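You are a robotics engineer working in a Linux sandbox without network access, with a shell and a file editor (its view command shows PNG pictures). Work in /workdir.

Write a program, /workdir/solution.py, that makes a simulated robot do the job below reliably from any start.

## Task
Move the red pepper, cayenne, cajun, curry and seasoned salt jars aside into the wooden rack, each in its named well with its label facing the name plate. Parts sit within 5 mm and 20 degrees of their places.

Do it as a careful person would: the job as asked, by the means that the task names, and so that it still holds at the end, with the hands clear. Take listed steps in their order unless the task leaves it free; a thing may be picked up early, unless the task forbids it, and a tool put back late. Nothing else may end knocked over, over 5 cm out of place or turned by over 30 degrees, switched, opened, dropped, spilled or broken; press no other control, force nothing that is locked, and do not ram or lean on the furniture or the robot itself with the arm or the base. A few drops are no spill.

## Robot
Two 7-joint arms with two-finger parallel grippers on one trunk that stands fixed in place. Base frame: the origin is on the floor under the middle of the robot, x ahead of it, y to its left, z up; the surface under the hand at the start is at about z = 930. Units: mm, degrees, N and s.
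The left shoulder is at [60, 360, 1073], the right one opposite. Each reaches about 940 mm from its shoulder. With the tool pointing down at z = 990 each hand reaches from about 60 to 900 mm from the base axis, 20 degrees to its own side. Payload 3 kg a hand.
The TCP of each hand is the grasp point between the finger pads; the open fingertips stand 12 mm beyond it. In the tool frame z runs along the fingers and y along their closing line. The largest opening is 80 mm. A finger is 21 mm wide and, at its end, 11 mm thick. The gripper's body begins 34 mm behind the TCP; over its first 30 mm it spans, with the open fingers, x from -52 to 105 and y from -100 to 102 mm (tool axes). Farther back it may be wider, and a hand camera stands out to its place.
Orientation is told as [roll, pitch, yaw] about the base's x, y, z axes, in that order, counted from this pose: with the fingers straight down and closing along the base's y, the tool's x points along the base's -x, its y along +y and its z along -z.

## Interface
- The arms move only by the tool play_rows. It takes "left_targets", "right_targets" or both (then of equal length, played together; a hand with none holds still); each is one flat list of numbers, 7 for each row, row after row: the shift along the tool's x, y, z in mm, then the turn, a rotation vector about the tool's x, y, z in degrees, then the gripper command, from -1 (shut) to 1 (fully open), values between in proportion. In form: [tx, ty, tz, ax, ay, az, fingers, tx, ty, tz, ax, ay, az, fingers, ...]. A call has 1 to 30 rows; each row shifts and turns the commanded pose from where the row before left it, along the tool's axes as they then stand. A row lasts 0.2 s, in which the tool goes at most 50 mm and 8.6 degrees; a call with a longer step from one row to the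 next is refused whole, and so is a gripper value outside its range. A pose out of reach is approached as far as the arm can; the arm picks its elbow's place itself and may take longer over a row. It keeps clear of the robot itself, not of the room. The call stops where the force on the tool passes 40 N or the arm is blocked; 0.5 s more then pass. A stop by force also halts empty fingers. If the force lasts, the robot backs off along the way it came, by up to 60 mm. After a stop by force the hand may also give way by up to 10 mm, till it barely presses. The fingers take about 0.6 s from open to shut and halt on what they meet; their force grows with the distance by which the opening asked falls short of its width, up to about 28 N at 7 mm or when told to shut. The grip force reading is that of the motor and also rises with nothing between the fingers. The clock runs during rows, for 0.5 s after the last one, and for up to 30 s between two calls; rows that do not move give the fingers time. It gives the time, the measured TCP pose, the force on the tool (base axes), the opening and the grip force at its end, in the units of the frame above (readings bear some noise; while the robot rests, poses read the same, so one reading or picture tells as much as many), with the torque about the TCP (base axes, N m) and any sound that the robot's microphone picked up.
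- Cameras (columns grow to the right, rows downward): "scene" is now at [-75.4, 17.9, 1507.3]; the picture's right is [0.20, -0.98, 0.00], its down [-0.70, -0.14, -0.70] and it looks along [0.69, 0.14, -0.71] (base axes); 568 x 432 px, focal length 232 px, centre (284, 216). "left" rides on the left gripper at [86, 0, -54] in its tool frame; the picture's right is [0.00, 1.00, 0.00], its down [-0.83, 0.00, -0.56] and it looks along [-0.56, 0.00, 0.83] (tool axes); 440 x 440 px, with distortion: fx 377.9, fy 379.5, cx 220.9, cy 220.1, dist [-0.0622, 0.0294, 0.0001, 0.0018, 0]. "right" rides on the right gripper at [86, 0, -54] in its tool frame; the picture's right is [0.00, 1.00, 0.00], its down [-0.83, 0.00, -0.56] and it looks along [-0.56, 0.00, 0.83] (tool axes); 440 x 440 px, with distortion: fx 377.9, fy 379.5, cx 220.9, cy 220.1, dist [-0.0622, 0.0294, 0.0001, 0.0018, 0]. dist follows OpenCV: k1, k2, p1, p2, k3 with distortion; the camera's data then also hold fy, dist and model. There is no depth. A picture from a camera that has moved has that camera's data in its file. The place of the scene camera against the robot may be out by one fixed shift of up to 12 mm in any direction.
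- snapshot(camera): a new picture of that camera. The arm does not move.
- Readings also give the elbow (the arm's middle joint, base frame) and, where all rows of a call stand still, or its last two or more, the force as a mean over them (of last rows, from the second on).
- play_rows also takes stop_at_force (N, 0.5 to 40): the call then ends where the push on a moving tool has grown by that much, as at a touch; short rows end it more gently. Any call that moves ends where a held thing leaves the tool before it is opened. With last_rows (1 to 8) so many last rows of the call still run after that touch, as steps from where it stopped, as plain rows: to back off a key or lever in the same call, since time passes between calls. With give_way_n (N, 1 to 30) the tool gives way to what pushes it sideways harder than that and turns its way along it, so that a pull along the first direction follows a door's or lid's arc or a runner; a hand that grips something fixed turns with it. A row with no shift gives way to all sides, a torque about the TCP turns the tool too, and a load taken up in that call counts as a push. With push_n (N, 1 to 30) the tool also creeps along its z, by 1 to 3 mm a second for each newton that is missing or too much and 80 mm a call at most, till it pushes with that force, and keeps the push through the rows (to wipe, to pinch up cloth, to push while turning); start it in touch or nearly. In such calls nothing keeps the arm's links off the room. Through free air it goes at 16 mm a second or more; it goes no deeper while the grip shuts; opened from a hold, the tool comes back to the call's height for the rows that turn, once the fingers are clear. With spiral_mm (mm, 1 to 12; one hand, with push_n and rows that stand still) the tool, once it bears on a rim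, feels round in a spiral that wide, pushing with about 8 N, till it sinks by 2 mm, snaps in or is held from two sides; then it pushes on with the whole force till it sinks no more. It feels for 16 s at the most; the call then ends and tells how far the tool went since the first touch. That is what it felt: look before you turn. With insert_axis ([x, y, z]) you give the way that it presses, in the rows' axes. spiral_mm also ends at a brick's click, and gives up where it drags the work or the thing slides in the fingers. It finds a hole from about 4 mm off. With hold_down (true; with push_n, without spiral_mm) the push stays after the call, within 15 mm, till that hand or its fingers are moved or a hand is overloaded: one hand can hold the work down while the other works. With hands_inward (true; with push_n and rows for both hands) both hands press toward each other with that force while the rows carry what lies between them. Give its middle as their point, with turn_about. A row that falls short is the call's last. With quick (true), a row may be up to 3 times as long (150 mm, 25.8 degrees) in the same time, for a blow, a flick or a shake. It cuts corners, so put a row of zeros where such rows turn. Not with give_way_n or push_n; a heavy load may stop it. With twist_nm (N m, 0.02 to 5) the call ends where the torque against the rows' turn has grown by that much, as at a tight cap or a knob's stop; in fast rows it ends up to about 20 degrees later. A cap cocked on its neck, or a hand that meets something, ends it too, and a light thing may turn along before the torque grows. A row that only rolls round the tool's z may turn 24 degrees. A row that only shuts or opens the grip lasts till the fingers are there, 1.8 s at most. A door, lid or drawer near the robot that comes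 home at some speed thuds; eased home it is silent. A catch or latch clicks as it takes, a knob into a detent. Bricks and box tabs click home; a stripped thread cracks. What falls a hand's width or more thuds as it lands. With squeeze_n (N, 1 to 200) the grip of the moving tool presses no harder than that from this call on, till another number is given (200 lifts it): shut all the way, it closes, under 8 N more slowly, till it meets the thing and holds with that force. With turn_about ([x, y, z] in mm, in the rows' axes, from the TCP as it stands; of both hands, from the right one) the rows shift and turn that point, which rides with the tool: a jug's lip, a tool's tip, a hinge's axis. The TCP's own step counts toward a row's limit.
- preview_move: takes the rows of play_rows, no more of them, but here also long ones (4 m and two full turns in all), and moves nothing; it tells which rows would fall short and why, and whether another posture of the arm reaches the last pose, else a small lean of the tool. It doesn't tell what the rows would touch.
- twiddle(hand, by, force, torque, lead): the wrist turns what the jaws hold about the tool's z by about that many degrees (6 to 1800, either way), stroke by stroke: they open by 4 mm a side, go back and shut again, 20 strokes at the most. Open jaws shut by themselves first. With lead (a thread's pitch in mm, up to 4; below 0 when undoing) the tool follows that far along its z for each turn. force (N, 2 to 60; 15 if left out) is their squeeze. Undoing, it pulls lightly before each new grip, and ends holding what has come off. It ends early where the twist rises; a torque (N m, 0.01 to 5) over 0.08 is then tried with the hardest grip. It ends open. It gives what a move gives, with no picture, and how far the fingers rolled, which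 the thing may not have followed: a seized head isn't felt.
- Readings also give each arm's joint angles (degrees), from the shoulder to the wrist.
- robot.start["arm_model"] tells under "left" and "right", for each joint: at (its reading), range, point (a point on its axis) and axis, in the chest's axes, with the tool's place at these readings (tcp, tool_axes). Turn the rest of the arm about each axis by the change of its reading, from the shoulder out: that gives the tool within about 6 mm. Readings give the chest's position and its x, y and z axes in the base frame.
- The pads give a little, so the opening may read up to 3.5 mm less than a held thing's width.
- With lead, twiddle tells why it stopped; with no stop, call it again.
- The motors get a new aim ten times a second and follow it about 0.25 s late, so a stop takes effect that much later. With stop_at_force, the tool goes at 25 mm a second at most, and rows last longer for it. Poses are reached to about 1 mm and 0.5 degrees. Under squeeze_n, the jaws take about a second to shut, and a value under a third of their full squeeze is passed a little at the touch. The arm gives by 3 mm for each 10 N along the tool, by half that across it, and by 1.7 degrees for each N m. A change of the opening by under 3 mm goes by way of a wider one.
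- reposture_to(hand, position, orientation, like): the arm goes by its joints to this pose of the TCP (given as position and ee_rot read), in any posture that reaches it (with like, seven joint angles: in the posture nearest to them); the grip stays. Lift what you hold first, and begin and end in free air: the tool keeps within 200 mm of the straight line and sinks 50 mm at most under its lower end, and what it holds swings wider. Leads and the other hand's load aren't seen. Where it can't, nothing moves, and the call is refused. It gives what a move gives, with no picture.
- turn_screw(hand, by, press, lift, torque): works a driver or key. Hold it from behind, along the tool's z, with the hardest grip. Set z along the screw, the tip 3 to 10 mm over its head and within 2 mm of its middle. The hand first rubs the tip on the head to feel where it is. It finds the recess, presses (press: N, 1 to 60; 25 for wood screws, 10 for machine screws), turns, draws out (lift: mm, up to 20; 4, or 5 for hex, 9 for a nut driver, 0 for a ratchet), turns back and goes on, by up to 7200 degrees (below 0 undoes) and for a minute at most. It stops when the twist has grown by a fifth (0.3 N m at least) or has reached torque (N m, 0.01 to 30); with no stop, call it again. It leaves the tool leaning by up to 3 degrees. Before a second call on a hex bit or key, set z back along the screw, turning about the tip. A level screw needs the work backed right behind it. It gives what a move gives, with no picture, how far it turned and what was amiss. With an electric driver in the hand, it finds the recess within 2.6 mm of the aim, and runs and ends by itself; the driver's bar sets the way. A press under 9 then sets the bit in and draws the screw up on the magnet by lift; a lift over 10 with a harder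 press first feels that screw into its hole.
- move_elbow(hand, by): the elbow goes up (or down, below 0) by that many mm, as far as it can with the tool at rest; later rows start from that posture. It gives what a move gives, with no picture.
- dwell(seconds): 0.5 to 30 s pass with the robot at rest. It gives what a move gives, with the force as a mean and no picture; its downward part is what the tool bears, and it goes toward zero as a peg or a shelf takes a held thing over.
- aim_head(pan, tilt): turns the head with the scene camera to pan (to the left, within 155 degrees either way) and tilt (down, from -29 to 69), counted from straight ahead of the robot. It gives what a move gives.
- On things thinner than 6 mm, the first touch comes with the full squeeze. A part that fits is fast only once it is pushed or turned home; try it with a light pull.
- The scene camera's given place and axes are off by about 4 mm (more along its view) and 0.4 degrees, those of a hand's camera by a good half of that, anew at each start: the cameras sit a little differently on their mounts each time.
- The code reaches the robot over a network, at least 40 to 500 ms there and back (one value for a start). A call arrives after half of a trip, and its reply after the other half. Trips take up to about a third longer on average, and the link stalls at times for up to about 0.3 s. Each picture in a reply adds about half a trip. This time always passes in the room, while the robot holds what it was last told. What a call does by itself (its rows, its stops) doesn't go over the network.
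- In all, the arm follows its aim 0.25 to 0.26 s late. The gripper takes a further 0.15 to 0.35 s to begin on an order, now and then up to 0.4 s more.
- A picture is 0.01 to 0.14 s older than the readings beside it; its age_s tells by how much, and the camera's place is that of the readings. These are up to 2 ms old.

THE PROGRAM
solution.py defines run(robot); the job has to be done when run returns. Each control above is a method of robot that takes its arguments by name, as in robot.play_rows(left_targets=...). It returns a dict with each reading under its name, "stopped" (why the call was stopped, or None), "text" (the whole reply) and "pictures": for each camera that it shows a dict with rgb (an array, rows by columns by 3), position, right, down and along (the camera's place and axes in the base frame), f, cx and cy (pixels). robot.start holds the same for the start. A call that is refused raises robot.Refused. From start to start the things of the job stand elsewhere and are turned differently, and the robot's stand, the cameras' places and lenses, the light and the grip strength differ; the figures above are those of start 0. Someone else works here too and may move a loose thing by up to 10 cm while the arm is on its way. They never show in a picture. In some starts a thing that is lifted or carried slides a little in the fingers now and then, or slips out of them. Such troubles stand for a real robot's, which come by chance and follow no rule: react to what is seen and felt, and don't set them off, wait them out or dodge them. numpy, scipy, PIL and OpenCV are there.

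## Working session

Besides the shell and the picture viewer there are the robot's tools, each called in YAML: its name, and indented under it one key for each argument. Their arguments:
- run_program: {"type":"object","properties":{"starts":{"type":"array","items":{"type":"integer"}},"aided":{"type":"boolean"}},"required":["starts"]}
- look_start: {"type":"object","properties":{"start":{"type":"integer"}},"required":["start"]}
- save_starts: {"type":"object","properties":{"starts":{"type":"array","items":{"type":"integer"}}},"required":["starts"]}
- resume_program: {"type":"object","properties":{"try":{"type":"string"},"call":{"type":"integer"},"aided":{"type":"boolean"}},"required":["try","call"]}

Start 0 reads:
time: 0.0
left_position: [424.2, 456.2, 1264.8]
left_ee_rot: [0.0, 0.0, 0.0]
left_wrist_force: [-0.7, -0.4, 0.8]
left_moment: [-0.03, -0.02, 0.0]
left_opening: 80.0
left_grip_force: 0.1
left_joint angles: [-10.8, -31.5, -2.9, 120.9, -1.5, 90.6, -13.2]
left_elbow: [-32.6, 343.8, 1387.0]
right_position: [534.5, 5.4, 1248.7]
right_ee_rot: [0.0, 0.0, 0.0]
right_wrist_force: [-0.2, 0.0, 0.6]
right_moment: [-0.02, 0.03, 0.02]
right_opening: 79.9
right_grip_force: 0.2
right_joint angles: [33.9, 8.2, 4.2, 81.9, -0.6, 89.9, 38.0]
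right_elbow: [161.9, -281.9, 1374.4]
chest position: [0.2, -0.1, 1072.9]
chest axes: [[1.0, 0.0, 0.0], [0.0, 1.0, 0.0], [0.0, 0.0, 1.0]]
head pan, tilt: [11.4, 45.3]
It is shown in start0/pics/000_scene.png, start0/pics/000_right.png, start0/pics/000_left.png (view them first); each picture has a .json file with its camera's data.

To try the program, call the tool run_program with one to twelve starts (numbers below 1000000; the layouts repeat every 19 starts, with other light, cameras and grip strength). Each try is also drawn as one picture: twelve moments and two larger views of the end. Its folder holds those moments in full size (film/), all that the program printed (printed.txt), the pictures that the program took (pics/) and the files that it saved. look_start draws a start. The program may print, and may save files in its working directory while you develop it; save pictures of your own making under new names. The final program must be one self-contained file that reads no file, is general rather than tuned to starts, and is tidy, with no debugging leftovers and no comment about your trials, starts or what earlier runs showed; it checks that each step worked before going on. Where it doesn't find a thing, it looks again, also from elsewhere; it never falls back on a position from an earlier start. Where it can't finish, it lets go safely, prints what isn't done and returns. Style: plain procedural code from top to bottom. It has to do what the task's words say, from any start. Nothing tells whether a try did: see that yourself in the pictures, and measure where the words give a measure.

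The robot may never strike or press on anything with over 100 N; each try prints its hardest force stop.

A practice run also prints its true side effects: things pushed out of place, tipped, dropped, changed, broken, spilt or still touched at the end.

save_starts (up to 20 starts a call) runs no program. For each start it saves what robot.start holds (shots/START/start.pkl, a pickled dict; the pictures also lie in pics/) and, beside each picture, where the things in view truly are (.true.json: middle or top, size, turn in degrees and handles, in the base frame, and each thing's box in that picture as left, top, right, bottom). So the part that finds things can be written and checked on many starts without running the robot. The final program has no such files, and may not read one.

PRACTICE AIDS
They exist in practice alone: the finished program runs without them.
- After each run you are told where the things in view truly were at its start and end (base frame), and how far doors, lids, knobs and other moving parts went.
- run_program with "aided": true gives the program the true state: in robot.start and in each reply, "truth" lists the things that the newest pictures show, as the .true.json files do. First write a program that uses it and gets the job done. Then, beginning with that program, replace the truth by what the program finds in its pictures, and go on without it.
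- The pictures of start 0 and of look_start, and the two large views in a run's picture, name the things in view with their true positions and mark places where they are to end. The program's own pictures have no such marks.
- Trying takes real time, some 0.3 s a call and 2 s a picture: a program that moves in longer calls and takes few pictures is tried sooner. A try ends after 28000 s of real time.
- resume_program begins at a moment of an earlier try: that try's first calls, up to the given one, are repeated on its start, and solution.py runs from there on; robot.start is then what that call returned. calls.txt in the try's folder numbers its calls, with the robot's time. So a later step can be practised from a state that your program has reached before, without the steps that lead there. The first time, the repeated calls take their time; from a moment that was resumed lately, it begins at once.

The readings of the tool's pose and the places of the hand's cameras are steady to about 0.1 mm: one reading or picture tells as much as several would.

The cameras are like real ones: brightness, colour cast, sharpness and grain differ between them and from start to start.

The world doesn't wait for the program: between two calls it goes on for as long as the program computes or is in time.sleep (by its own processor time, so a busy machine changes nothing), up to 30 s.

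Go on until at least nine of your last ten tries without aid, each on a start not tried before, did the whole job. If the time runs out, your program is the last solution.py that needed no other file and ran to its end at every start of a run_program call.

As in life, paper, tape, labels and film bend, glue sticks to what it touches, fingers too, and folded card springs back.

```bash
cd /workdir; ls -laR . | head -50; for f in start0/pics/*.json; do echo $f; cat $f; echo; done; nproc; python3 -V; pip list 2>/dev/null
```

```text
.:
total 16
drwxr-xr-x  4 agent agent 4096 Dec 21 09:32 .
drwxr-xr-x 22 root  root  4096 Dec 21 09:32 ..
drwxr-xr-x  2 agent agent 4096 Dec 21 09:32 pics
drwxr-xr-x  3 agent agent 4096 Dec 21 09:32 start0

./pics:
total 8
drwxr-xr-x 2 agent agent 4096 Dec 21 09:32 .
drwxr-xr-x 4 agent agent 4096 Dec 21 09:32 ..

./start0:
total 12
drwxr-xr-x 3 agent agent 4096 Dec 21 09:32 .
drwxr-xr-x 4 agent agent 4096 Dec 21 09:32 ..
drwxr-xr-x 2 agent agent 4096 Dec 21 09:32 pics

./start0/pics:
total 1068
drwxr-xr-x 2 agent agent   4096 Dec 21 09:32 .
drwxr-xr-x 3 agent agent   4096 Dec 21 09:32 ..
-rw-r--r-- 1 agent agent    268 Jan  1  1970 000_left.json
-rw-r--r-- 1 agent agent 294232 Jan  1  1970 000_left.png
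-rw-r--r-- 1 agent agent    267 Jan  1  1970 000_right.json
-rw-r--r-- 1 agent agent 346235 Jan  1  1970 000_right.png
-rw-r--r-- 1 agent agent    194 Jan  1  1970 000_scene.json
-rw-r--r-- 1 agent agent 429914 Jan  1  1970 000_scene.png
start0/pics/000_left.json
{"position": [339.2, 455.6, 1319.7], "right": [-0.0006, 1.0, 0.0], "down": [0.8265, 0.0005, 0.5629], "along": [0.5629, 0.0004, -0.8265], "f": 377.9, "cx": 220.9, "cy": 220.1, "fy": 379.5, "dist": [-0.0622, 0.0294, 0.0001, 0.0018, 0], "model": "radial", "age_s": 0.048}
start0/pics/000_right.json
{"position": [448.1, 5.8, 1303.7], "right": [-0.0005, 1.0, -0.0], "down": [0.8266, 0.0004, 0.5629], "along": [0.5629, 0.0003, -0.8266], "f": 377.9, "cx": 220.9, "cy": 220.1, "fy": 379.5, "dist": [-0.0622, 0.0294, 0.0001, 0.0018, 0], "model": "radial", "age_s": 0.036}
start0/pics/000_scene.json
{"position": [-75.4, 17.9, 1507.3], "right": [0.1984, -0.9801, 0.0], "down": [-0.6964, -0.141, -0.7037], "along": [0.6897, 0.1396, -0.7105], "f": 232.5, "cx": 284.0, "cy": 216.0, "age_s": 0.027}
2
Python 3.13.15
```

View /workdir/start0/pics/000_scene.png

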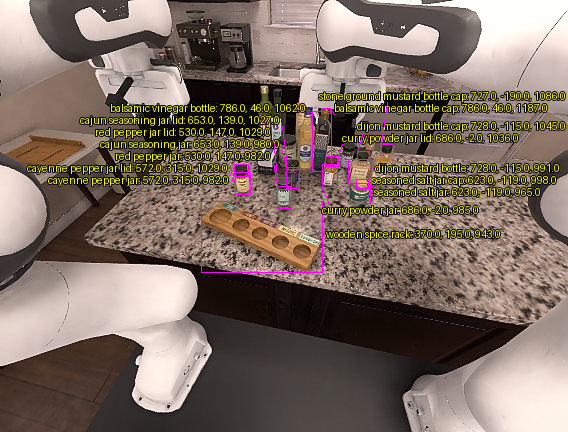

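View /workdir/start0/pics/000_right.png

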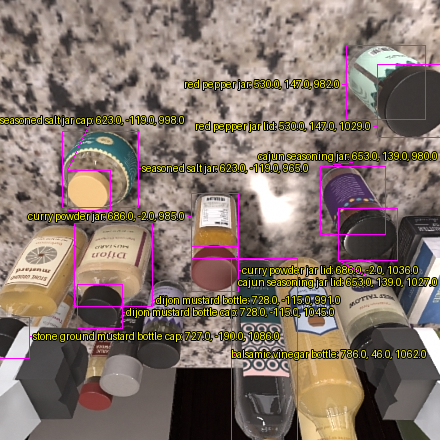

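View /workdir/start0/pics/000_left.png

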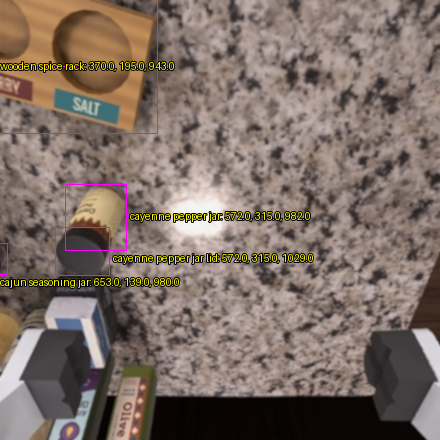

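save_starts:
  starts: [0,1,2,3,4,5,6,7,8,9,10,11,12,13,14,15,16,17,18]

```text
shots/0: start.pkl, pics/000_scene.true.json, pics/000_right.true.json, pics/000_left.true.json
shots/1: start.pkl, pics/000_scene.true.json, pics/000_right.true.json, pics/000_left.true.json
shots/2: start.pkl, pics/000_scene.true.json, pics/000_right.true.json, pics/000_left.true.json
shots/3: start.pkl, pics/000_scene.true.json, pics/000_right.true.json, pics/000_left.true.json
shots/4: start.pkl, pics/000_scene.true.json, pics/000_right.true.json, pics/000_left.true.json
shots/5: start.pkl, pics/000_scene.true.json, pics/000_right.true.json, pics/000_left.true.json
shots/6: start.pkl, pics/000_scene.true.json, pics/000_right.true.json, pics/000_left.true.json
shots/7: start.pkl, pics/000_scene.true.json, pics/000_right.true.json, pics/000_left.true.json
shots/8: start.pkl, pics/000_scene.true.json, pics/000_right.true.json, pics/000_left.true.json
shots/9: start.pkl, pics/000_scene.true.json, pics/000_right.true.json, pics/000_left.true.json
shots/10: start.pkl, pics/000_scene.true.json, pics/000_right.true.json, pics/000_left.true.json
shots/11: start.pkl, pics/000_scene.true.json, pics/000_right.true.json, pics/000_left.true.json
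shots/12: start.pkl, pics/000_scene.true.json, pics/000_right.true.json, pics/000_left.true.json
shots/13: start.pkl, pics/000_scene.true.json, pics/000_right.true.json, pics/000_left.true.json
shots/14: start.pkl, pics/000_scene.true.json, pics/000_right.true.json, pics/000_left.true.json
shots/15: start.pkl, pics/000_scene.true.json, pics/000_right.true.json, pics/000_left.true.json
shots/16: start.pkl, pics/000_scene.true.json, pics/000_right.true.json, pics/000_left.true.json
shots/17: start.pkl, pics/000_scene.true.json, pics/000_right.true.json, pics/000_left.true.json
shots/18: start.pkl, pics/000_scene.true.json, pics/000_right.true.json, pics/000_left.true.json
```

```bash
cd /workdir; mkdir -p dev; cat > dev/summ.py <<'E'
import json,pickle,numpy as np,cv2
for s in range(19):
    t=json.load(open(f'shots/{s}/pics/000_scene.true.json'))['things']
    st=pickle.load(open(f'shots/{s}/start.pkl','rb'))
    print('---',s,st['left_position'],st['right_position'],st['left_ee_rot'],st['right_ee_rot'],st['head pan, tilt'], st['pictures']['scene']['f'], st['pictures']['left']['f'],st['pictures']['right']['f'])
    for x in t:
        if 'lid' in x['name'] or 'cap' in x['name']: continue
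        print('   ',x['name'],x['centre'],x['size'],x['yaw'],x['foot_top_z'], {k:v for k,v in x.items() if k not in('name','centre','size','yaw','foot_top_z','box','tilt')})
ims=[]
for s in range(19):
    st=pickle.load(open(f'shots/{s}/start.pkl','rb'))
    im=st['pictures']['scene']['rgb'][80:330,130:450]
    im=cv2.resize(im,None,fx=2,fy=2,interpolation=cv2.INTER_CUBIC)
    cv2.putText(im,str(s),(5,25),0,1,(255,255,0),2)
    ims.append(im)
ims.append(ims[0]*0)
for k in range(4):
    sub=ims[k*6:k*6+6]
    while len(sub)<6: sub.append(ims[0]*0)
    cv2.imwrite(f'dev/sc{k}.png',np.vstack([np.hstack(sub[:3]),np.hstack(sub[3:])])[:,:,::-1])
E
python3 dev/summ.py
```

```text
--- 0 [424.2, 456.2, 1264.8] [534.5, 5.4, 1248.7] [0.0, 0.0, 0.0] [0.0, 0.0, 0.0] [11.4, 45.3] 232.5 377.9 377.9
    wooden spice rack [370.0, 195.0, 943.0] [384.0, 106.0, 26.0] 73.0 [930.0, 956.0] {}
    red pepper jar [530.0, 147.0, 982.0] [48.0, 48.0, 103.0] 158.0 [930.0, 1033.0] {}
    cayenne pepper jar [572.0, 315.0, 982.0] [48.0, 48.0, 103.0] -66.0 [930.0, 1033.0] {}
    cajun seasoning jar [653.0, 139.0, 980.0] [47.0, 47.0, 101.0] 55.0 [930.0, 1031.0] {}
    curry powder jar [686.0, -2.0, 985.0] [48.0, 48.0, 110.0] 88.0 [930.0, 1040.0] {}
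    seasoned salt jar [623.0, -119.0, 965.0] [69.0, 69.0, 71.0] -75.0 [930.0, 1001.0] {}
    balsamic vinegar bottle [786.0, 46.0, 1062.0] [54.0, 54.0, 264.0] -93.0 [930.0, 1194.0] {}
    dijon mustard bottle [728.0, -115.0, 991.0] [74.0, 46.0, 121.0] -89.0 [930.0, 1051.0] {}
--- 1 [554.3, 330.2, 1201.7] [553.2, -167.0, 1232.6] [0.0, 0.0, 0.0] [0.0, 0.0, 0.0] [6.7, 43.7] 236.2 377.9 377.9
    wooden spice rack [479.0, 318.0, 943.0] [384.0, 106.0, 26.0] 47.0 [930.0, 956.0] {}
    red pepper jar [687.0, -263.0, 982.0] [48.0, 48.0, 103.0] -37.0 [930.0, 1033.0] {}
    cayenne pepper jar [652.0, 45.0, 982.0] [48.0, 48.0, 103.0] 44.0 [930.0, 1033.0] {}
    cajun seasoning jar [833.0, -453.0, 980.0] [47.0, 47.0, 101.0] -87.0 [930.0, 1031.0] {}
    curry powder jar [737.0, -389.0, 985.0] [48.0, 48.0, 110.0] 165.0 [930.0, 1040.0] {}
    seasoned salt jar [452.0, -40.0, 965.0] [69.0, 69.0, 71.0] -46.0 [930.0, 1001.0] {}
    dijon mustard bottle [778.0, -216.0, 991.0] [74.0, 46.0, 121.0] -89.0 [930.0, 1051.0] {}
    stone ground mustard bottle [776.0, -290.0, 1011.0] [72.0, 43.0, 162.0] -92.0 [930.0, 1092.0] {}
--- 2 [444.1, 363.6, 1204.6] [559.4, -16.3, 1247.3] [0.0, 0.0, 0.0] [0.0, 0.0, 0.0] [18.8, 40.6] 287.1 377.9 377.9
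    wooden spice rack [681.0, 399.0, 943.0] [384.0, 106.0, 26.0] 77.0 [930.0, 956.0] {}
    red pepper jar [824.0, 19.0, 982.0] [48.0, 48.0, 103.0] 7.0 [930.0, 1033.0] {}
    cayenne pepper jar [597.0, 131.0, 982.0] [48.0, 48.0, 103.0] 177.0 [930.0, 1033.0] {}
    cajun seasoning jar [693.0, 51.0, 980.0] [47.0, 47.0, 101.0] -162.0 [930.0, 1031.0] {}
    curry powder jar [805.0, 148.0, 985.0] [48.0, 48.0, 110.0] 26.0 [930.0, 1040.0] {}
    seasoned salt jar [453.0, 59.0, 965.0] [69.0, 69.0, 71.0] 131.0 [930.0, 1001.0] {}
    dijon mustard bottle [828.0, -66.0, 991.0] [74.0, 46.0, 121.0] -89.0 [930.0, 1051.0] {}
    stone ground mustard bottle [826.0, -140.0, 1011.0] [72.0, 43.0, 162.0] -92.0 [930.0, 1092.0] {}
--- 3 [592.1, 354.9, 1228.4] [539.1, -148.5, 1253.4] [0.0, 0.0, 0.0] [0.0, 0.0, 0.0] [5.7, 42.6] 221.3 377.9 377.9
    wooden spice rack [502.0, 352.0, 943.0] [384.0, 106.0, 26.0] 7.0 [930.0, 956.0] {}
    red pepper jar [551.0, 9.0, 982.0] [48.0, 48.0, 103.0] 89.0 [930.0, 1033.0] {}
    cayenne pepper jar [600.0, 198.0, 982.0] [48.0, 48.0, 103.0] 143.0 [930.0, 1033.0] {}
    cajun seasoning jar [690.0, 58.0, 980.0] [47.0, 47.0, 101.0] -18.0 [930.0, 1031.0] {}
    curry powder jar [714.0, -358.0, 985.0] [48.0, 48.0, 110.0] -171.0 [930.0, 1040.0] {}
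    seasoned salt jar [691.0, -146.0, 965.0] [69.0, 69.0, 71.0] 152.0 [930.0, 1001.0] {}
    butter block [801.0, 259.0, 986.0] [61.0, 104.0, 37.0] -91.0 [968.0, 1005.0] {}
    stone ground mustard bottle [776.0, -190.0, 1011.0] [72.0, 43.0, 162.0] -92.0 [930.0, 1092.0] {}
--- 4 [430.7, 389.0, 1230.3] [484.9, 15.3, 1229.7] [0.0, 0.0, 0.0] [0.0, 0.0, 0.0] [11.5, 42.3] 251.1 377.9 377.9
    wooden spice rack [425.0, 394.0, 943.0] [384.0, 106.0, 26.0] 89.0 [930.0, 956.0] {}
    red pepper jar [558.0, 166.0, 982.0] [48.0, 48.0, 103.0] -18.0 [930.0, 1033.0] {}
    cayenne pepper jar [586.0, 315.0, 982.0] [48.0, 48.0, 103.0] -144.0 [930.0, 1033.0] {}
    cajun seasoning jar [581.0, -83.0, 980.0] [47.0, 47.0, 101.0] -84.0 [930.0, 1031.0] {}
    curry powder jar [753.0, -300.0, 985.0] [48.0, 48.0, 110.0] -156.0 [930.0, 1040.0] {}
    seasoned salt jar [625.0, -190.0, 965.0] [69.0, 69.0, 71.0] -35.0 [930.0, 1001.0] {}
    balsamic vinegar bottle [786.0, 45.0, 1062.0] [54.0, 54.0, 264.0] -93.0 [930.0, 1194.0] {}
    dijon mustard bottle [728.0, -116.0, 991.0] [74.0, 46.0, 121.0] -89.0 [930.0, 1051.0] {}
    white wine vinegar bottle [791.0, 109.0, 1062.0] [68.0, 68.0, 264.0] -85.0 [930.0, 1194.0] {}
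    stone ground mustard bottle [726.0, -190.0, 1011.0] [72.0, 43.0, 162.0] -92.0 [930.0, 1092.0] {}
--- 5 [384.3, 547.3, 1208.6] [482.3, 47.5, 1268.9] [0.0, 0.0, 0.0] [0.0, 0.0, 0.0] [23.5, 41.2] 276.5 377.9 377.9
    wooden spice rack [428.0, 426.0, 943.0] [384.0, 106.0, 26.0] -98.0 [930.0, 956.0] {}
    red pepper jar [602.0, 360.0, 982.0] [48.0, 48.0, 103.0] 97.0 [930.0, 1033.0] {}
    cayenne pepper jar [609.0, 223.0, 982.0] [48.0, 48.0, 103.0] -71.0 [930.0, 1033.0] {}
    cajun seasoning jar [524.0, 184.0, 980.0] [47.0, 47.0, 101.0] -97.0 [930.0, 1031.0] {}
    curry powder jar [693.0, 56.0, 985.0] [48.0, 48.0, 110.0] -66.0 [930.0, 1040.0] {}
    seasoned salt jar [530.0, 27.0, 965.0] [69.0, 69.0, 71.0] 32.0 [930.0, 1001.0] {}
    balsamic vinegar bottle [787.0, 95.0, 1062.0] [54.0, 54.0, 264.0] -93.0 [930.0, 1194.0] {}
    dijon mustard bottle [728.0, -66.0, 991.0] [74.0, 46.0, 121.0] -89.0 [930.0, 1051.0] {}
--- 6 [523.0, 377.5, 1252.4] [615.0, -72.7, 1208.6] [0.0, 0.0, 0.0] [0.0, 0.0, 0.0] [19.5, 44.7] 219.5 377.9 377.9
    wooden spice rack [526.0, 362.0, 943.0] [384.0, 106.0, 26.0] -55.0 [930.0, 956.0] {}
    red pepper jar [699.0, -57.0, 982.0] [48.0, 48.0, 103.0] 45.0 [930.0, 1033.0] {}
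    cayenne pepper jar [738.0, 46.0, 982.0] [48.0, 48.0, 103.0] -79.0 [930.0, 1033.0] {}
    cajun seasoning jar [580.0, 122.0, 980.0] [47.0, 47.0, 101.0] 101.0 [930.0, 1031.0] {}
    curry powder jar [584.0, -93.0, 985.0] [48.0, 48.0, 110.0] 126.0 [930.0, 1040.0] {}
    seasoned salt jar [384.0, 46.0, 965.0] [69.0, 69.0, 71.0] -105.0 [930.0, 1001.0] {}
    dijon mustard bottle [778.0, -115.0, 991.0] [74.0, 46.0, 121.0] -89.0 [930.0, 1051.0] {}
    stone ground mustard bottle [777.0, -190.0, 1011.0] [72.0, 43.0, 162.0] -92.0 [930.0, 1092.0] {}
--- 7 [523.1, 299.3, 1263.1] [466.4, -133.7, 1279.3] [0.0, 0.0, 0.0] [0.0, 0.0, 0.0] [4.1, 42.9] 246.2 377.9 377.9
    wooden spice rack [416.0, 146.0, 943.0] [384.0, 106.0, 26.0] 93.0 [930.0, 956.0] {}
    red pepper jar [586.0, -100.0, 982.0] [48.0, 48.0, 103.0] 144.0 [930.0, 1033.0] {}
    cayenne pepper jar [537.0, 43.0, 982.0] [48.0, 48.0, 103.0] 131.0 [930.0, 1033.0] {}
    cajun seasoning jar [642.0, 165.0, 980.0] [47.0, 47.0, 101.0] 175.0 [930.0, 1031.0] {}
    curry powder jar [699.0, -168.0, 985.0] [48.0, 48.0, 110.0] -114.0 [930.0, 1040.0] {}
    seasoned salt jar [676.0, -319.0, 965.0] [69.0, 69.0, 71.0] 159.0 [930.0, 1001.0] {}
    butter block [801.0, 209.0, 986.0] [61.0, 104.0, 37.0] -91.0 [968.0, 1005.0] {}
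--- 8 [512.4, 155.8, 1218.7] [561.7, -220.6, 1225.3] [0.0, 0.0, 0.0] [0.0, 0.0, 0.0] [0.0, 41.2] 233.0 377.9 377.9
    wooden spice rack [496.0, 5.0, 943.0] [384.0, 106.0, 26.0] 66.0 [930.0, 956.0] {}
    red pepper jar [624.0, 273.0, 982.0] [48.0, 48.0, 103.0] -177.0 [930.0, 1033.0] {}
    cayenne pepper jar [745.0, 169.0, 982.0] [48.0, 48.0, 103.0] 2.0 [930.0, 1033.0] {}
    cajun seasoning jar [750.0, -209.0, 980.0] [47.0, 47.0, 101.0] 3.0 [930.0, 1031.0] {}
    curry powder jar [727.0, -287.0, 985.0] [48.0, 48.0, 110.0] -130.0 [930.0, 1040.0] {}
    seasoned salt jar [776.0, -19.0, 965.0] [69.0, 69.0, 71.0] -138.0 [930.0, 1001.0] {}
    stone ground mustard bottle [826.0, -240.0, 1011.0] [72.0, 43.0, 162.0] -92.0 [930.0, 1092.0] {}
    dijon mustard bottle [828.0, -166.0, 991.0] [74.0, 46.0, 121.0] -89.0 [930.0, 1051.0] {}
--- 9 [474.3, 464.0, 1180.5] [480.7, -65.1, 1183.9] [0.0, 0.0, 0.0] [0.0, 0.0, 0.0] [13.9, 39.7] 246.5 377.9 377.9
    wooden spice rack [444.0, 388.0, 943.0] [384.0, 106.0, 26.0] 86.0 [930.0, 956.0] {}
    red pepper jar [658.0, 175.0, 982.0] [48.0, 48.0, 103.0] -83.0 [930.0, 1033.0] {}
    cayenne pepper jar [805.0, 165.0, 982.0] [48.0, 48.0, 103.0] -16.0 [930.0, 1033.0] {}
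    cajun seasoning jar [629.0, -42.0, 980.0] [47.0, 47.0, 101.0] 79.0 [930.0, 1031.0] {}
    curry powder jar [659.0, -208.0, 985.0] [48.0, 48.0, 110.0] 7.0 [930.0, 1040.0] {}
    seasoned salt jar [537.0, 127.0, 965.0] [69.0, 69.0, 71.0] -136.0 [930.0, 1001.0] {}
    dijon mustard bottle [828.0, -115.0, 991.0] [74.0, 46.0, 121.0] -89.0 [930.0, 1051.0] {}
    stone ground mustard bottle [827.0, -190.0, 1011.0] [72.0, 43.0, 162.0] -92.0 [930.0, 1092.0] {}
    balsamic vinegar bottle [886.0, 46.0, 1062.0] [54.0, 54.0, 264.0] -93.0 [930.0, 1194.0] {}
--- 10 [398.6, 363.7, 1262.9] [475.7, -95.4, 1286.9] [0.0, 0.0, 0.0] [0.0, 0.0, 0.0] [8.8, 41.4] 253.7 377.9 377.9
    wooden spice rack [448.0, 356.0, 943.0] [384.0, 106.0, 26.0] 98.0 [930.0, 956.0] {}
    red pepper jar [552.0, 62.0, 982.0] [48.0, 48.0, 103.0] -151.0 [930.0, 1033.0] {}
    cayenne pepper jar [690.0, 245.0, 982.0] [48.0, 48.0, 103.0] 161.0 [930.0, 1033.0] {}
    cajun seasoning jar [715.0, 80.0, 980.0] [47.0, 47.0, 101.0] -112.0 [930.0, 1031.0] {}
    curry powder jar [673.0, -306.0, 985.0] [48.0, 48.0, 110.0] 133.0 [930.0, 1040.0] {}
    seasoned salt jar [562.0, -103.0, 965.0] [69.0, 69.0, 71.0] 126.0 [930.0, 1001.0] {}
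    dijon mustard bottle [778.0, -165.0, 991.0] [74.0, 46.0, 121.0] -89.0 [930.0, 1051.0] {}
--- 11 [579.6, 183.2, 1241.4] [614.0, -279.8, 1282.5] [0.0, 0.0, 0.0] [0.0, 0.0, 0.0] [5.6, 45.5] 291.4 377.9 377.9
    wooden spice rack [359.0, 196.0, 943.0] [384.0, 106.0, 26.0] -103.0 [930.0, 956.0] {}
    red pepper jar [643.0, 265.0, 982.0] [48.0, 48.0, 103.0] -70.0 [930.0, 1033.0] {}
    cayenne pepper jar [544.0, -86.0, 982.0] [48.0, 48.0, 103.0] -49.0 [930.0, 1033.0] {}
    cajun seasoning jar [649.0, -257.0, 980.0] [47.0, 47.0, 101.0] 24.0 [930.0, 1031.0] {}
    curry powder jar [672.0, -355.0, 985.0] [48.0, 48.0, 110.0] 120.0 [930.0, 1040.0] {}
    seasoned salt jar [599.0, 121.0, 965.0] [69.0, 69.0, 71.0] 80.0 [930.0, 1001.0] {}
    stone ground mustard bottle [726.0, -240.0, 1011.0] [72.0, 43.0, 162.0] -92.0 [930.0, 1092.0] {}
--- 12 [465.1, 223.9, 1182.9] [556.9, -212.7, 1237.3] [0.0, 0.0, 0.0] [0.0, 0.0, 0.0] [6.6, 43.0] 234.8 377.9 377.9
    wooden spice rack [429.0, 283.0, 943.0] [384.0, 106.0, 26.0] -101.0 [930.0, 956.0] {}
    red pepper jar [589.0, 287.0, 982.0] [48.0, 48.0, 103.0] -35.0 [930.0, 1033.0] {}
    cayenne pepper jar [625.0, 80.0, 982.0] [48.0, 48.0, 103.0] 116.0 [930.0, 1033.0] {}
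    cajun seasoning jar [529.0, -108.0, 980.0] [47.0, 47.0, 101.0] -154.0 [930.0, 1031.0] {}
    curry powder jar [694.0, -374.0, 985.0] [48.0, 48.0, 110.0] 61.0 [930.0, 1040.0] {}
    seasoned salt jar [633.0, -266.0, 965.0] [69.0, 69.0, 71.0] 2.0 [930.0, 1001.0] {}
    stone ground mustard bottle [726.0, -190.0, 1011.0] [72.0, 43.0, 162.0] -92.0 [930.0, 1092.0] {}
    dijon mustard bottle [728.0, -116.0, 991.0] [74.0, 46.0, 121.0] -89.0 [930.0, 1051.0] {}
--- 13 [438.3, 282.9, 1282.6] [594.3, -114.6, 1244.8] [0.0, 0.0, 0.0] [0.0, 0.0, 0.0] [8.4, 37.2] 236.0 377.9 377.9
    wooden spice rack [576.0, 320.0, 943.0] [384.0, 106.0, 26.0] 82.0 [930.0, 956.0] {}
    red pepper jar [765.0, 191.0, 982.0] [48.0, 48.0, 103.0] -72.0 [930.0, 1033.0] {}
    cayenne pepper jar [732.0, 39.0, 982.0] [48.0, 48.0, 103.0] 176.0 [930.0, 1033.0] {}
    cajun seasoning jar [632.0, 59.0, 980.0] [47.0, 47.0, 101.0] 86.0 [930.0, 1031.0] {}
    curry powder jar [760.0, -321.0, 985.0] [48.0, 48.0, 110.0] 104.0 [930.0, 1040.0] {}
    seasoned salt jar [681.0, -69.0, 965.0] [69.0, 69.0, 71.0] -70.0 [930.0, 1001.0] {}
    stone ground mustard bottle [827.0, -140.0, 1011.0] [72.0, 43.0, 162.0] -92.0 [930.0, 1092.0] {}
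    dijon mustard bottle [828.0, -65.0, 991.0] [74.0, 46.0, 121.0] -89.0 [930.0, 1051.0] {}
--- 14 [525.6, 395.1, 1201.6] [482.7, -49.1, 1218.4] [0.0, 0.0, 0.0] [0.0, 0.0, 0.0] [8.7, 40.3] 232.0 377.9 377.9
    wooden spice rack [500.0, 249.0, 943.0] [384.0, 106.0, 26.0] -105.0 [930.0, 956.0] {}
    red pepper jar [789.0, 35.0, 982.0] [48.0, 48.0, 103.0] 152.0 [930.0, 1033.0] {}
    cayenne pepper jar [787.0, 265.0, 982.0] [48.0, 48.0, 103.0] -162.0 [930.0, 1033.0] {}
    cajun seasoning jar [781.0, -352.0, 980.0] [47.0, 47.0, 101.0] 169.0 [930.0, 1031.0] {}
    curry powder jar [661.0, -5.0, 985.0] [48.0, 48.0, 110.0] -23.0 [930.0, 1040.0] {}
    seasoned salt jar [677.0, 153.0, 965.0] [69.0, 69.0, 71.0] -63.0 [930.0, 1001.0] {}
--- 15 [466.8, 221.5, 1233.2] [550.8, -130.1, 1254.3] [0.0, 0.0, 0.0] [0.0, 0.0, 0.0] [5.1, 48.5] 282.4 377.9 377.9
    wooden spice rack [455.0, 279.0, 943.0] [384.0, 106.0, 26.0] -113.0 [930.0, 956.0] {}
    red pepper jar [543.0, -41.0, 982.0] [48.0, 48.0, 103.0] 101.0 [930.0, 1033.0] {}
    cayenne pepper jar [540.0, 37.0, 982.0] [48.0, 48.0, 103.0] 12.0 [930.0, 1033.0] {}
    cajun seasoning jar [790.0, -373.0, 980.0] [47.0, 47.0, 101.0] -152.0 [930.0, 1031.0] {}
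    curry powder jar [702.0, -357.0, 985.0] [48.0, 48.0, 110.0] 79.0 [930.0, 1040.0] {}
    seasoned salt jar [725.0, -10.0, 965.0] [69.0, 69.0, 71.0] -86.0 [930.0, 1001.0] {}
    stone ground mustard bottle [776.0, -240.0, 1011.0] [72.0, 43.0, 162.0] -92.0 [930.0, 1092.0] {}
    dijon mustard bottle [778.0, -166.0, 991.0] [74.0, 46.0, 121.0] -89.0 [930.0, 1051.0] {}
--- 16 [562.3, 285.5, 1225.8] [574.8, -204.2, 1212.9] [0.0, 0.0, 0.0] [0.0, 0.0, 0.0] [7.5, 39.7] 277.8 377.9 377.9
    wooden spice rack [525.0, 197.0, 943.0] [384.0, 106.0, 26.0] -73.0 [930.0, 956.0] {}
    red pepper jar [834.0, 133.0, 982.0] [48.0, 48.0, 103.0] -93.0 [930.0, 1033.0] {}
    cayenne pepper jar [740.0, 202.0, 982.0] [48.0, 48.0, 103.0] -57.0 [930.0, 1033.0] {}
    cajun seasoning jar [783.0, -156.0, 980.0] [47.0, 47.0, 101.0] -42.0 [930.0, 1031.0] {}
    curry powder jar [754.0, -252.0, 985.0] [48.0, 48.0, 110.0] -154.0 [930.0, 1040.0] {}
    seasoned salt jar [711.0, -46.0, 965.0] [69.0, 69.0, 71.0] -165.0 [930.0, 1001.0] {}
    stone ground mustard bottle [877.0, -240.0, 1011.0] [72.0, 43.0, 162.0] -92.0 [930.0, 1092.0] {}
    dijon mustard bottle [878.0, -165.0, 991.0] [74.0, 46.0, 121.0] -89.0 [930.0, 1051.0] {}
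--- 17 [540.3, 327.5, 1222.1] [662.8, -169.9, 1179.4] [0.0, 0.0, 0.0] [0.0, 0.0, 0.0] [11.2, 39.4] 256.8 377.9 377.9
    wooden spice rack [522.0, 369.0, 943.0] [384.0, 106.0, 26.0] 79.0 [930.0, 956.0] {}
    red pepper jar [555.0, 12.0, 982.0] [48.0, 48.0, 103.0] 49.0 [930.0, 1033.0] {}
    cayenne pepper jar [681.0, -75.0, 982.0] [48.0, 48.0, 103.0] 107.0 [930.0, 1033.0] {}
    cajun seasoning jar [539.0, 99.0, 980.0] [47.0, 47.0, 101.0] -145.0 [930.0, 1031.0] {}
    curry powder jar [760.0, -57.0, 985.0] [48.0, 48.0, 110.0] -150.0 [930.0, 1040.0] {}
    seasoned salt jar [653.0, -209.0, 965.0] [69.0, 69.0, 71.0] -45.0 [930.0, 1001.0] {}
    stone ground mustard bottle [776.0, -240.0, 1011.0] [72.0, 43.0, 162.0] -92.0 [930.0, 1092.0] {}
    dijon mustard bottle [778.0, -166.0, 991.0] [74.0, 46.0, 121.0] -89.0 [930.0, 1051.0] {}
--- 18 [455.6, 418.8, 1285.6] [546.0, -48.1, 1257.3] [0.0, 0.0, 0.0] [0.0, 0.0, 0.0] [9.4, 42.5] 214.3 377.9 377.9
    wooden spice rack [445.0, 359.0, 943.0] [384.0, 106.0, 26.0] -81.0 [930.0, 956.0] {}
    red pepper jar [651.0, -105.0, 982.0] [48.0, 48.0, 103.0] 56.0 [930.0, 1033.0] {}
    cayenne pepper jar [576.0, 242.0, 982.0] [48.0, 48.0, 103.0] -173.0 [930.0, 1033.0] {}
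    cajun seasoning jar [518.0, -103.0, 980.0] [47.0, 47.0, 101.0] 60.0 [930.0, 1031.0] {}
    curry powder jar [746.0, -365.0, 985.0] [48.0, 48.0, 110.0] 70.0 [930.0, 1040.0] {}
    seasoned salt jar [535.0, -210.0, 965.0] [69.0, 69.0, 71.0] 169.0 [930.0, 1001.0] {}
    balsamic vinegar bottle [786.0, -5.0, 1062.0] [54.0, 54.0, 264.0] -93.0 [930.0, 1194.0] {}
    dijon mustard bottle [728.0, -166.0, 991.0] [74.0, 46.0, 121.0] -89.0 [930.0, 1051.0] {}
```

View /workdir/dev/sc0.png

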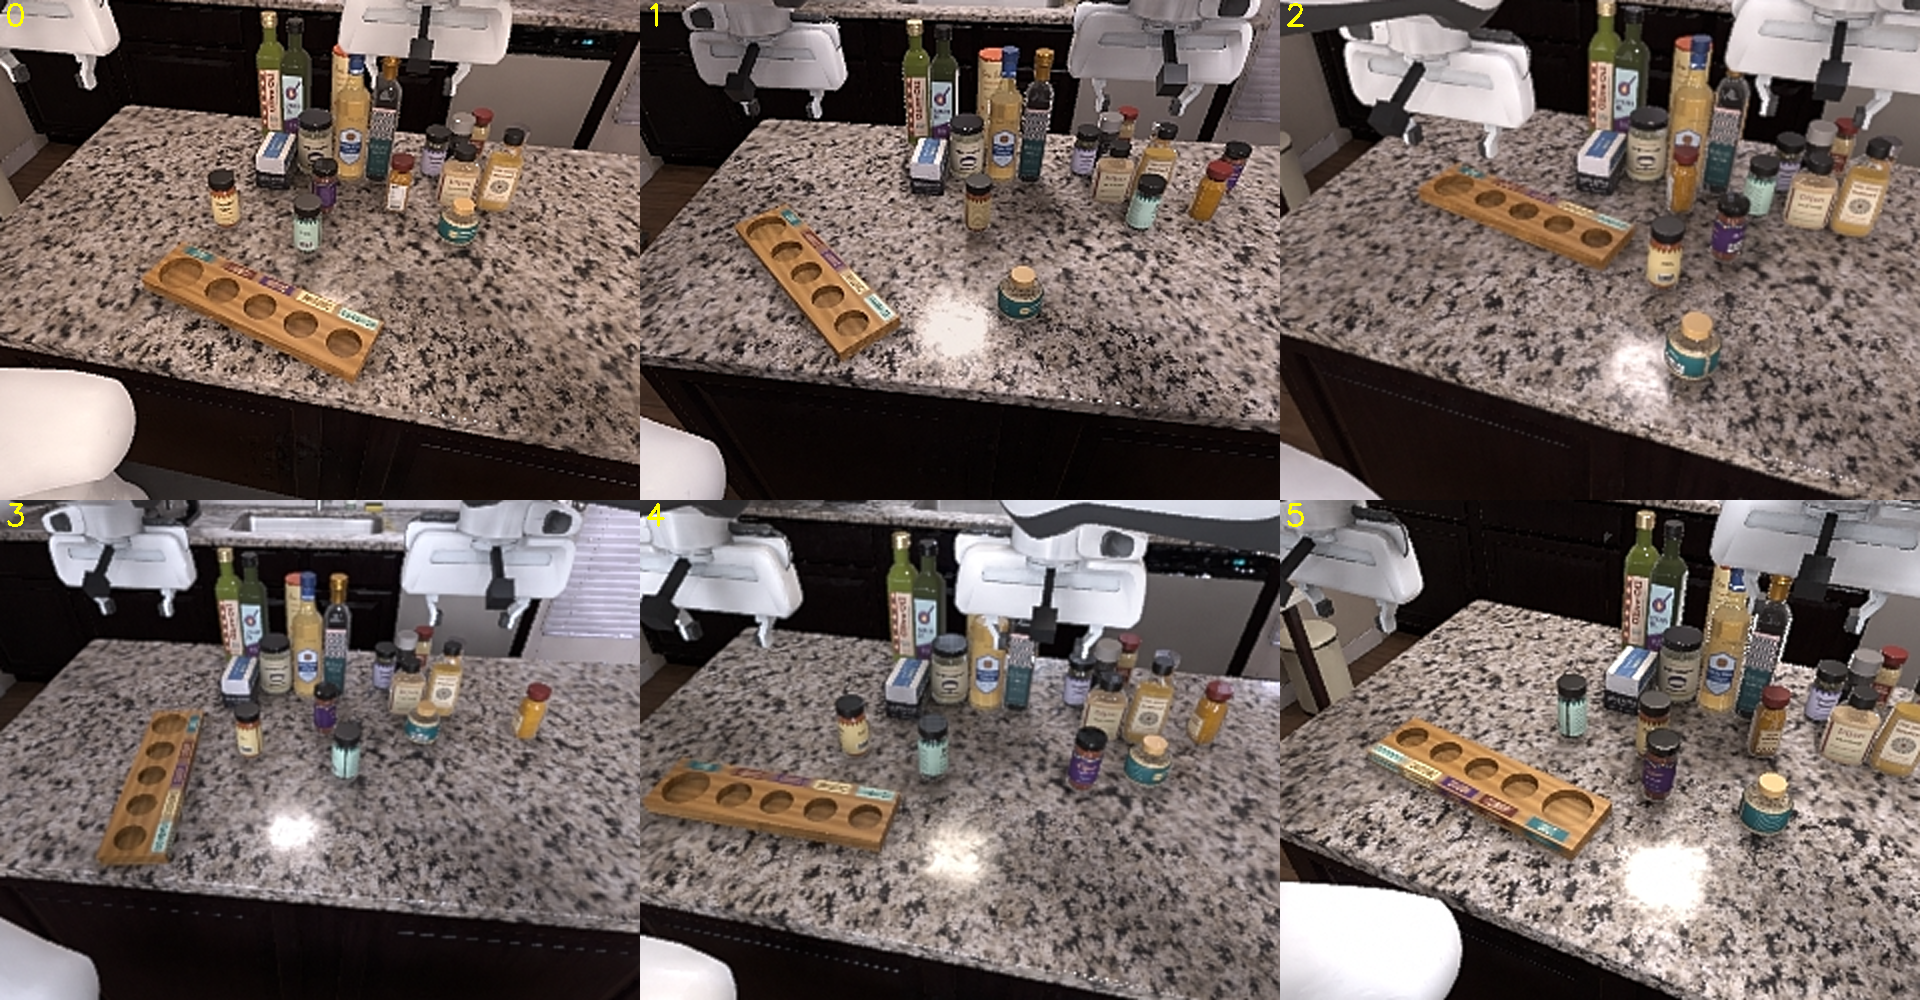

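View /workdir/dev/sc1.png

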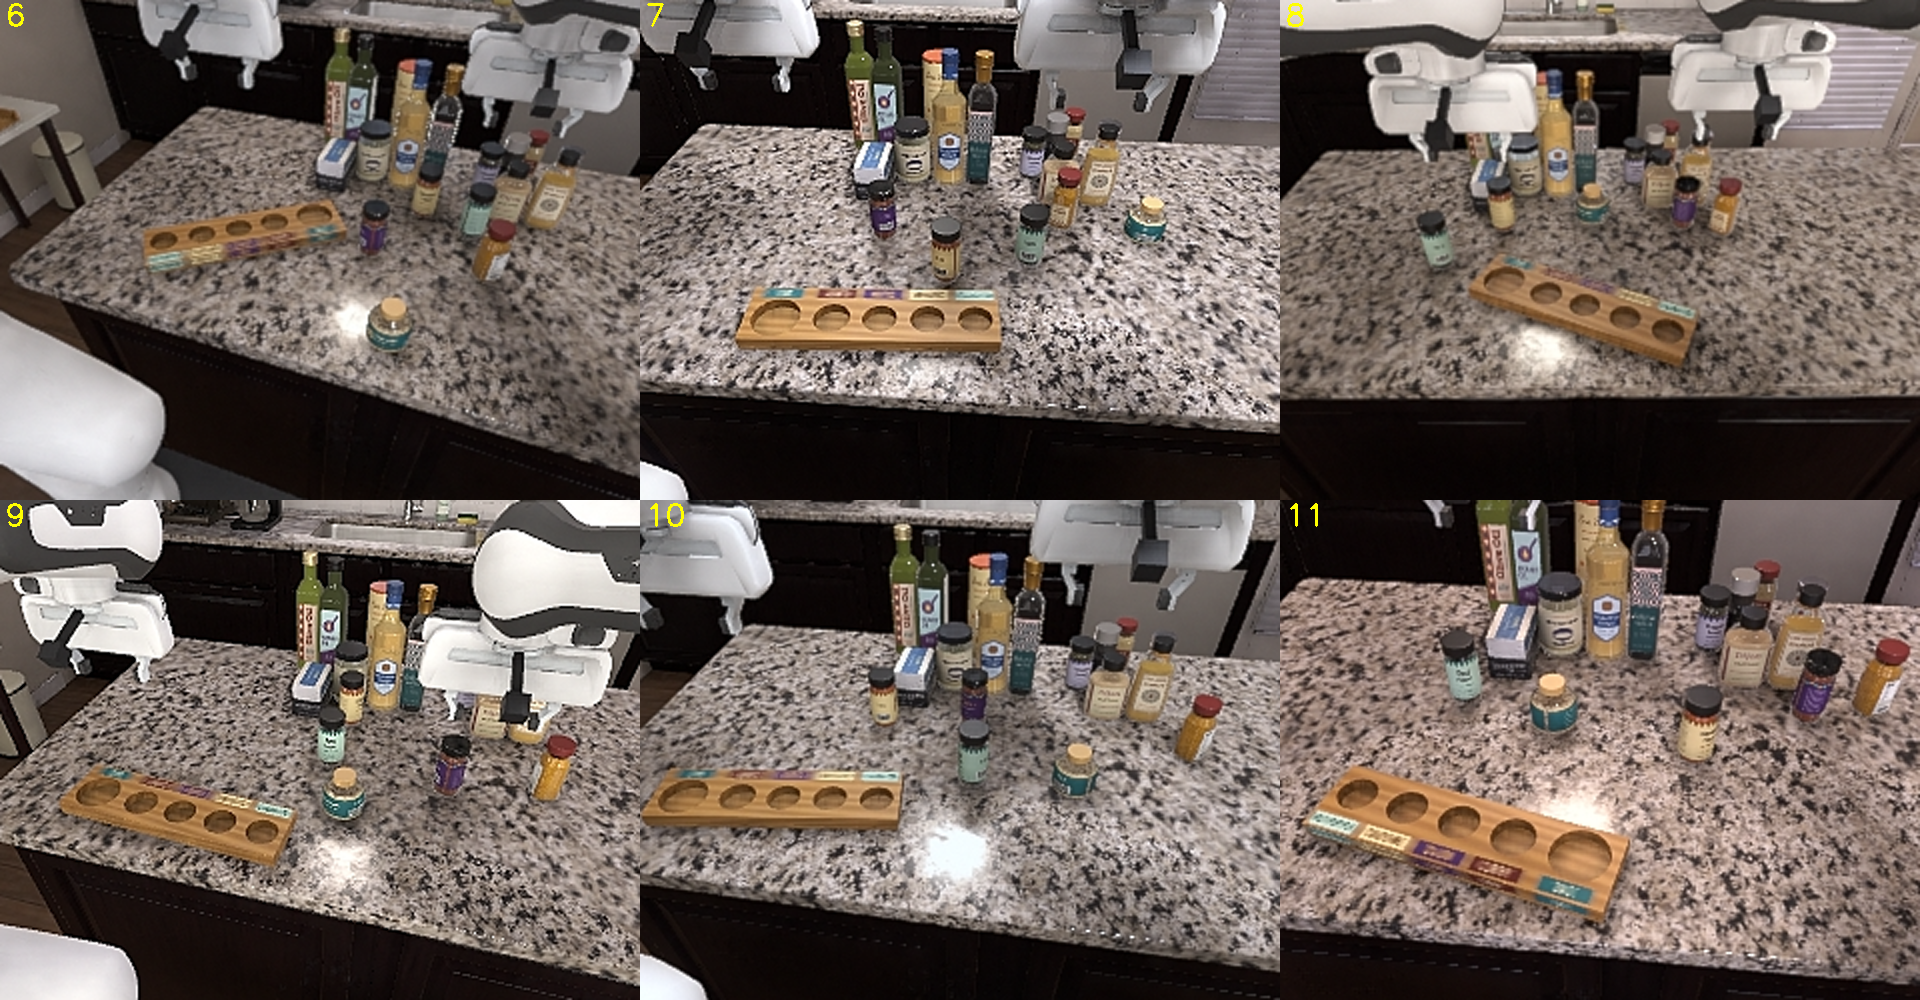

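look_start:
  start: 3

```text
time: 0.0
left_position: [592.1, 354.9, 1228.4]
left_ee_rot: [0.0, 0.0, 0.0]
left_wrist_force: [0.4, -0.9, -0.9]
left_moment: [0.02, 0.0, 0.03]
left_opening: 79.9
left_grip_force: 0.1
left_joint angles: [1.4, -5.2, -0.8, 101.4, -0.1, 83.8, 0.6]
left_elbow: [113.5, 359.8, 1392.0]
right_position: [539.1, -148.5, 1253.4]
right_ee_rot: [0.0, 0.0, 0.0]
right_wrist_force: [0.5, 0.0, -0.6]
right_moment: [-0.02, 0.0, -0.01]
right_opening: 80.0
right_grip_force: 0.2
right_joint angles: [18.2, -6.1, 5.2, 98.8, 0.6, 87.3, 23.4]
right_elbow: [103.7, -337.6, 1393.4]
chest position: [0.1, -0.0, 1073.1]
chest axes: [[1.0, -0.0002, 0.0], [0.0002, 1.0, 0.0], [0.0, 0.0, 1.0]]
head pan, tilt: [5.7, 42.6]
pictures: runs/002_start3/pics/000_scene.png, runs/002_start3/pics/000_right.png, runs/002_start3/pics/000_left.png
```

View /workdir/runs/002_start3/pics/000_left.png

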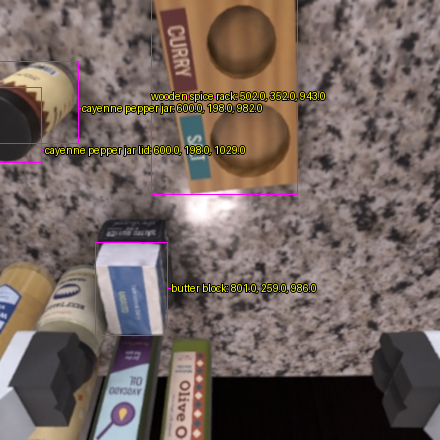

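```bash
cd /workdir; ls -R runs; cat > dev/m.py <<'E'
import json,pickle,numpy as np,cv2
for cam in ('left','right'):
    ims=[]
    for s in range(19):
        st=pickle.load(open(f'shots/{s}/start.pkl','rb'))
        im=st['pictures'][cam]['rgb'].copy()
        cv2.putText(im,str(s),(5,25),0,1,(255,255,0),2)
        ims.append(im)
    ims.append(ims[0]*0)
    cv2.imwrite(f'dev/{cam}a.png',np.vstack([np.hstack(ims[i*4:i*4+4]) for i in range(3)])[:,:,::-1])
    cv2.imwrite(f'dev/{cam}b.png',np.vstack([np.hstack(ims[i*4:i*4+4]) for i in range(3,5)])[:,:,::-1])
E
python3 dev/m.py
```

```text
runs:
002_start3

runs/002_start3:
pics

runs/002_start3/pics:
000_left.json
000_left.png
000_right.json
000_right.png
000_scene.json
000_scene.png
```

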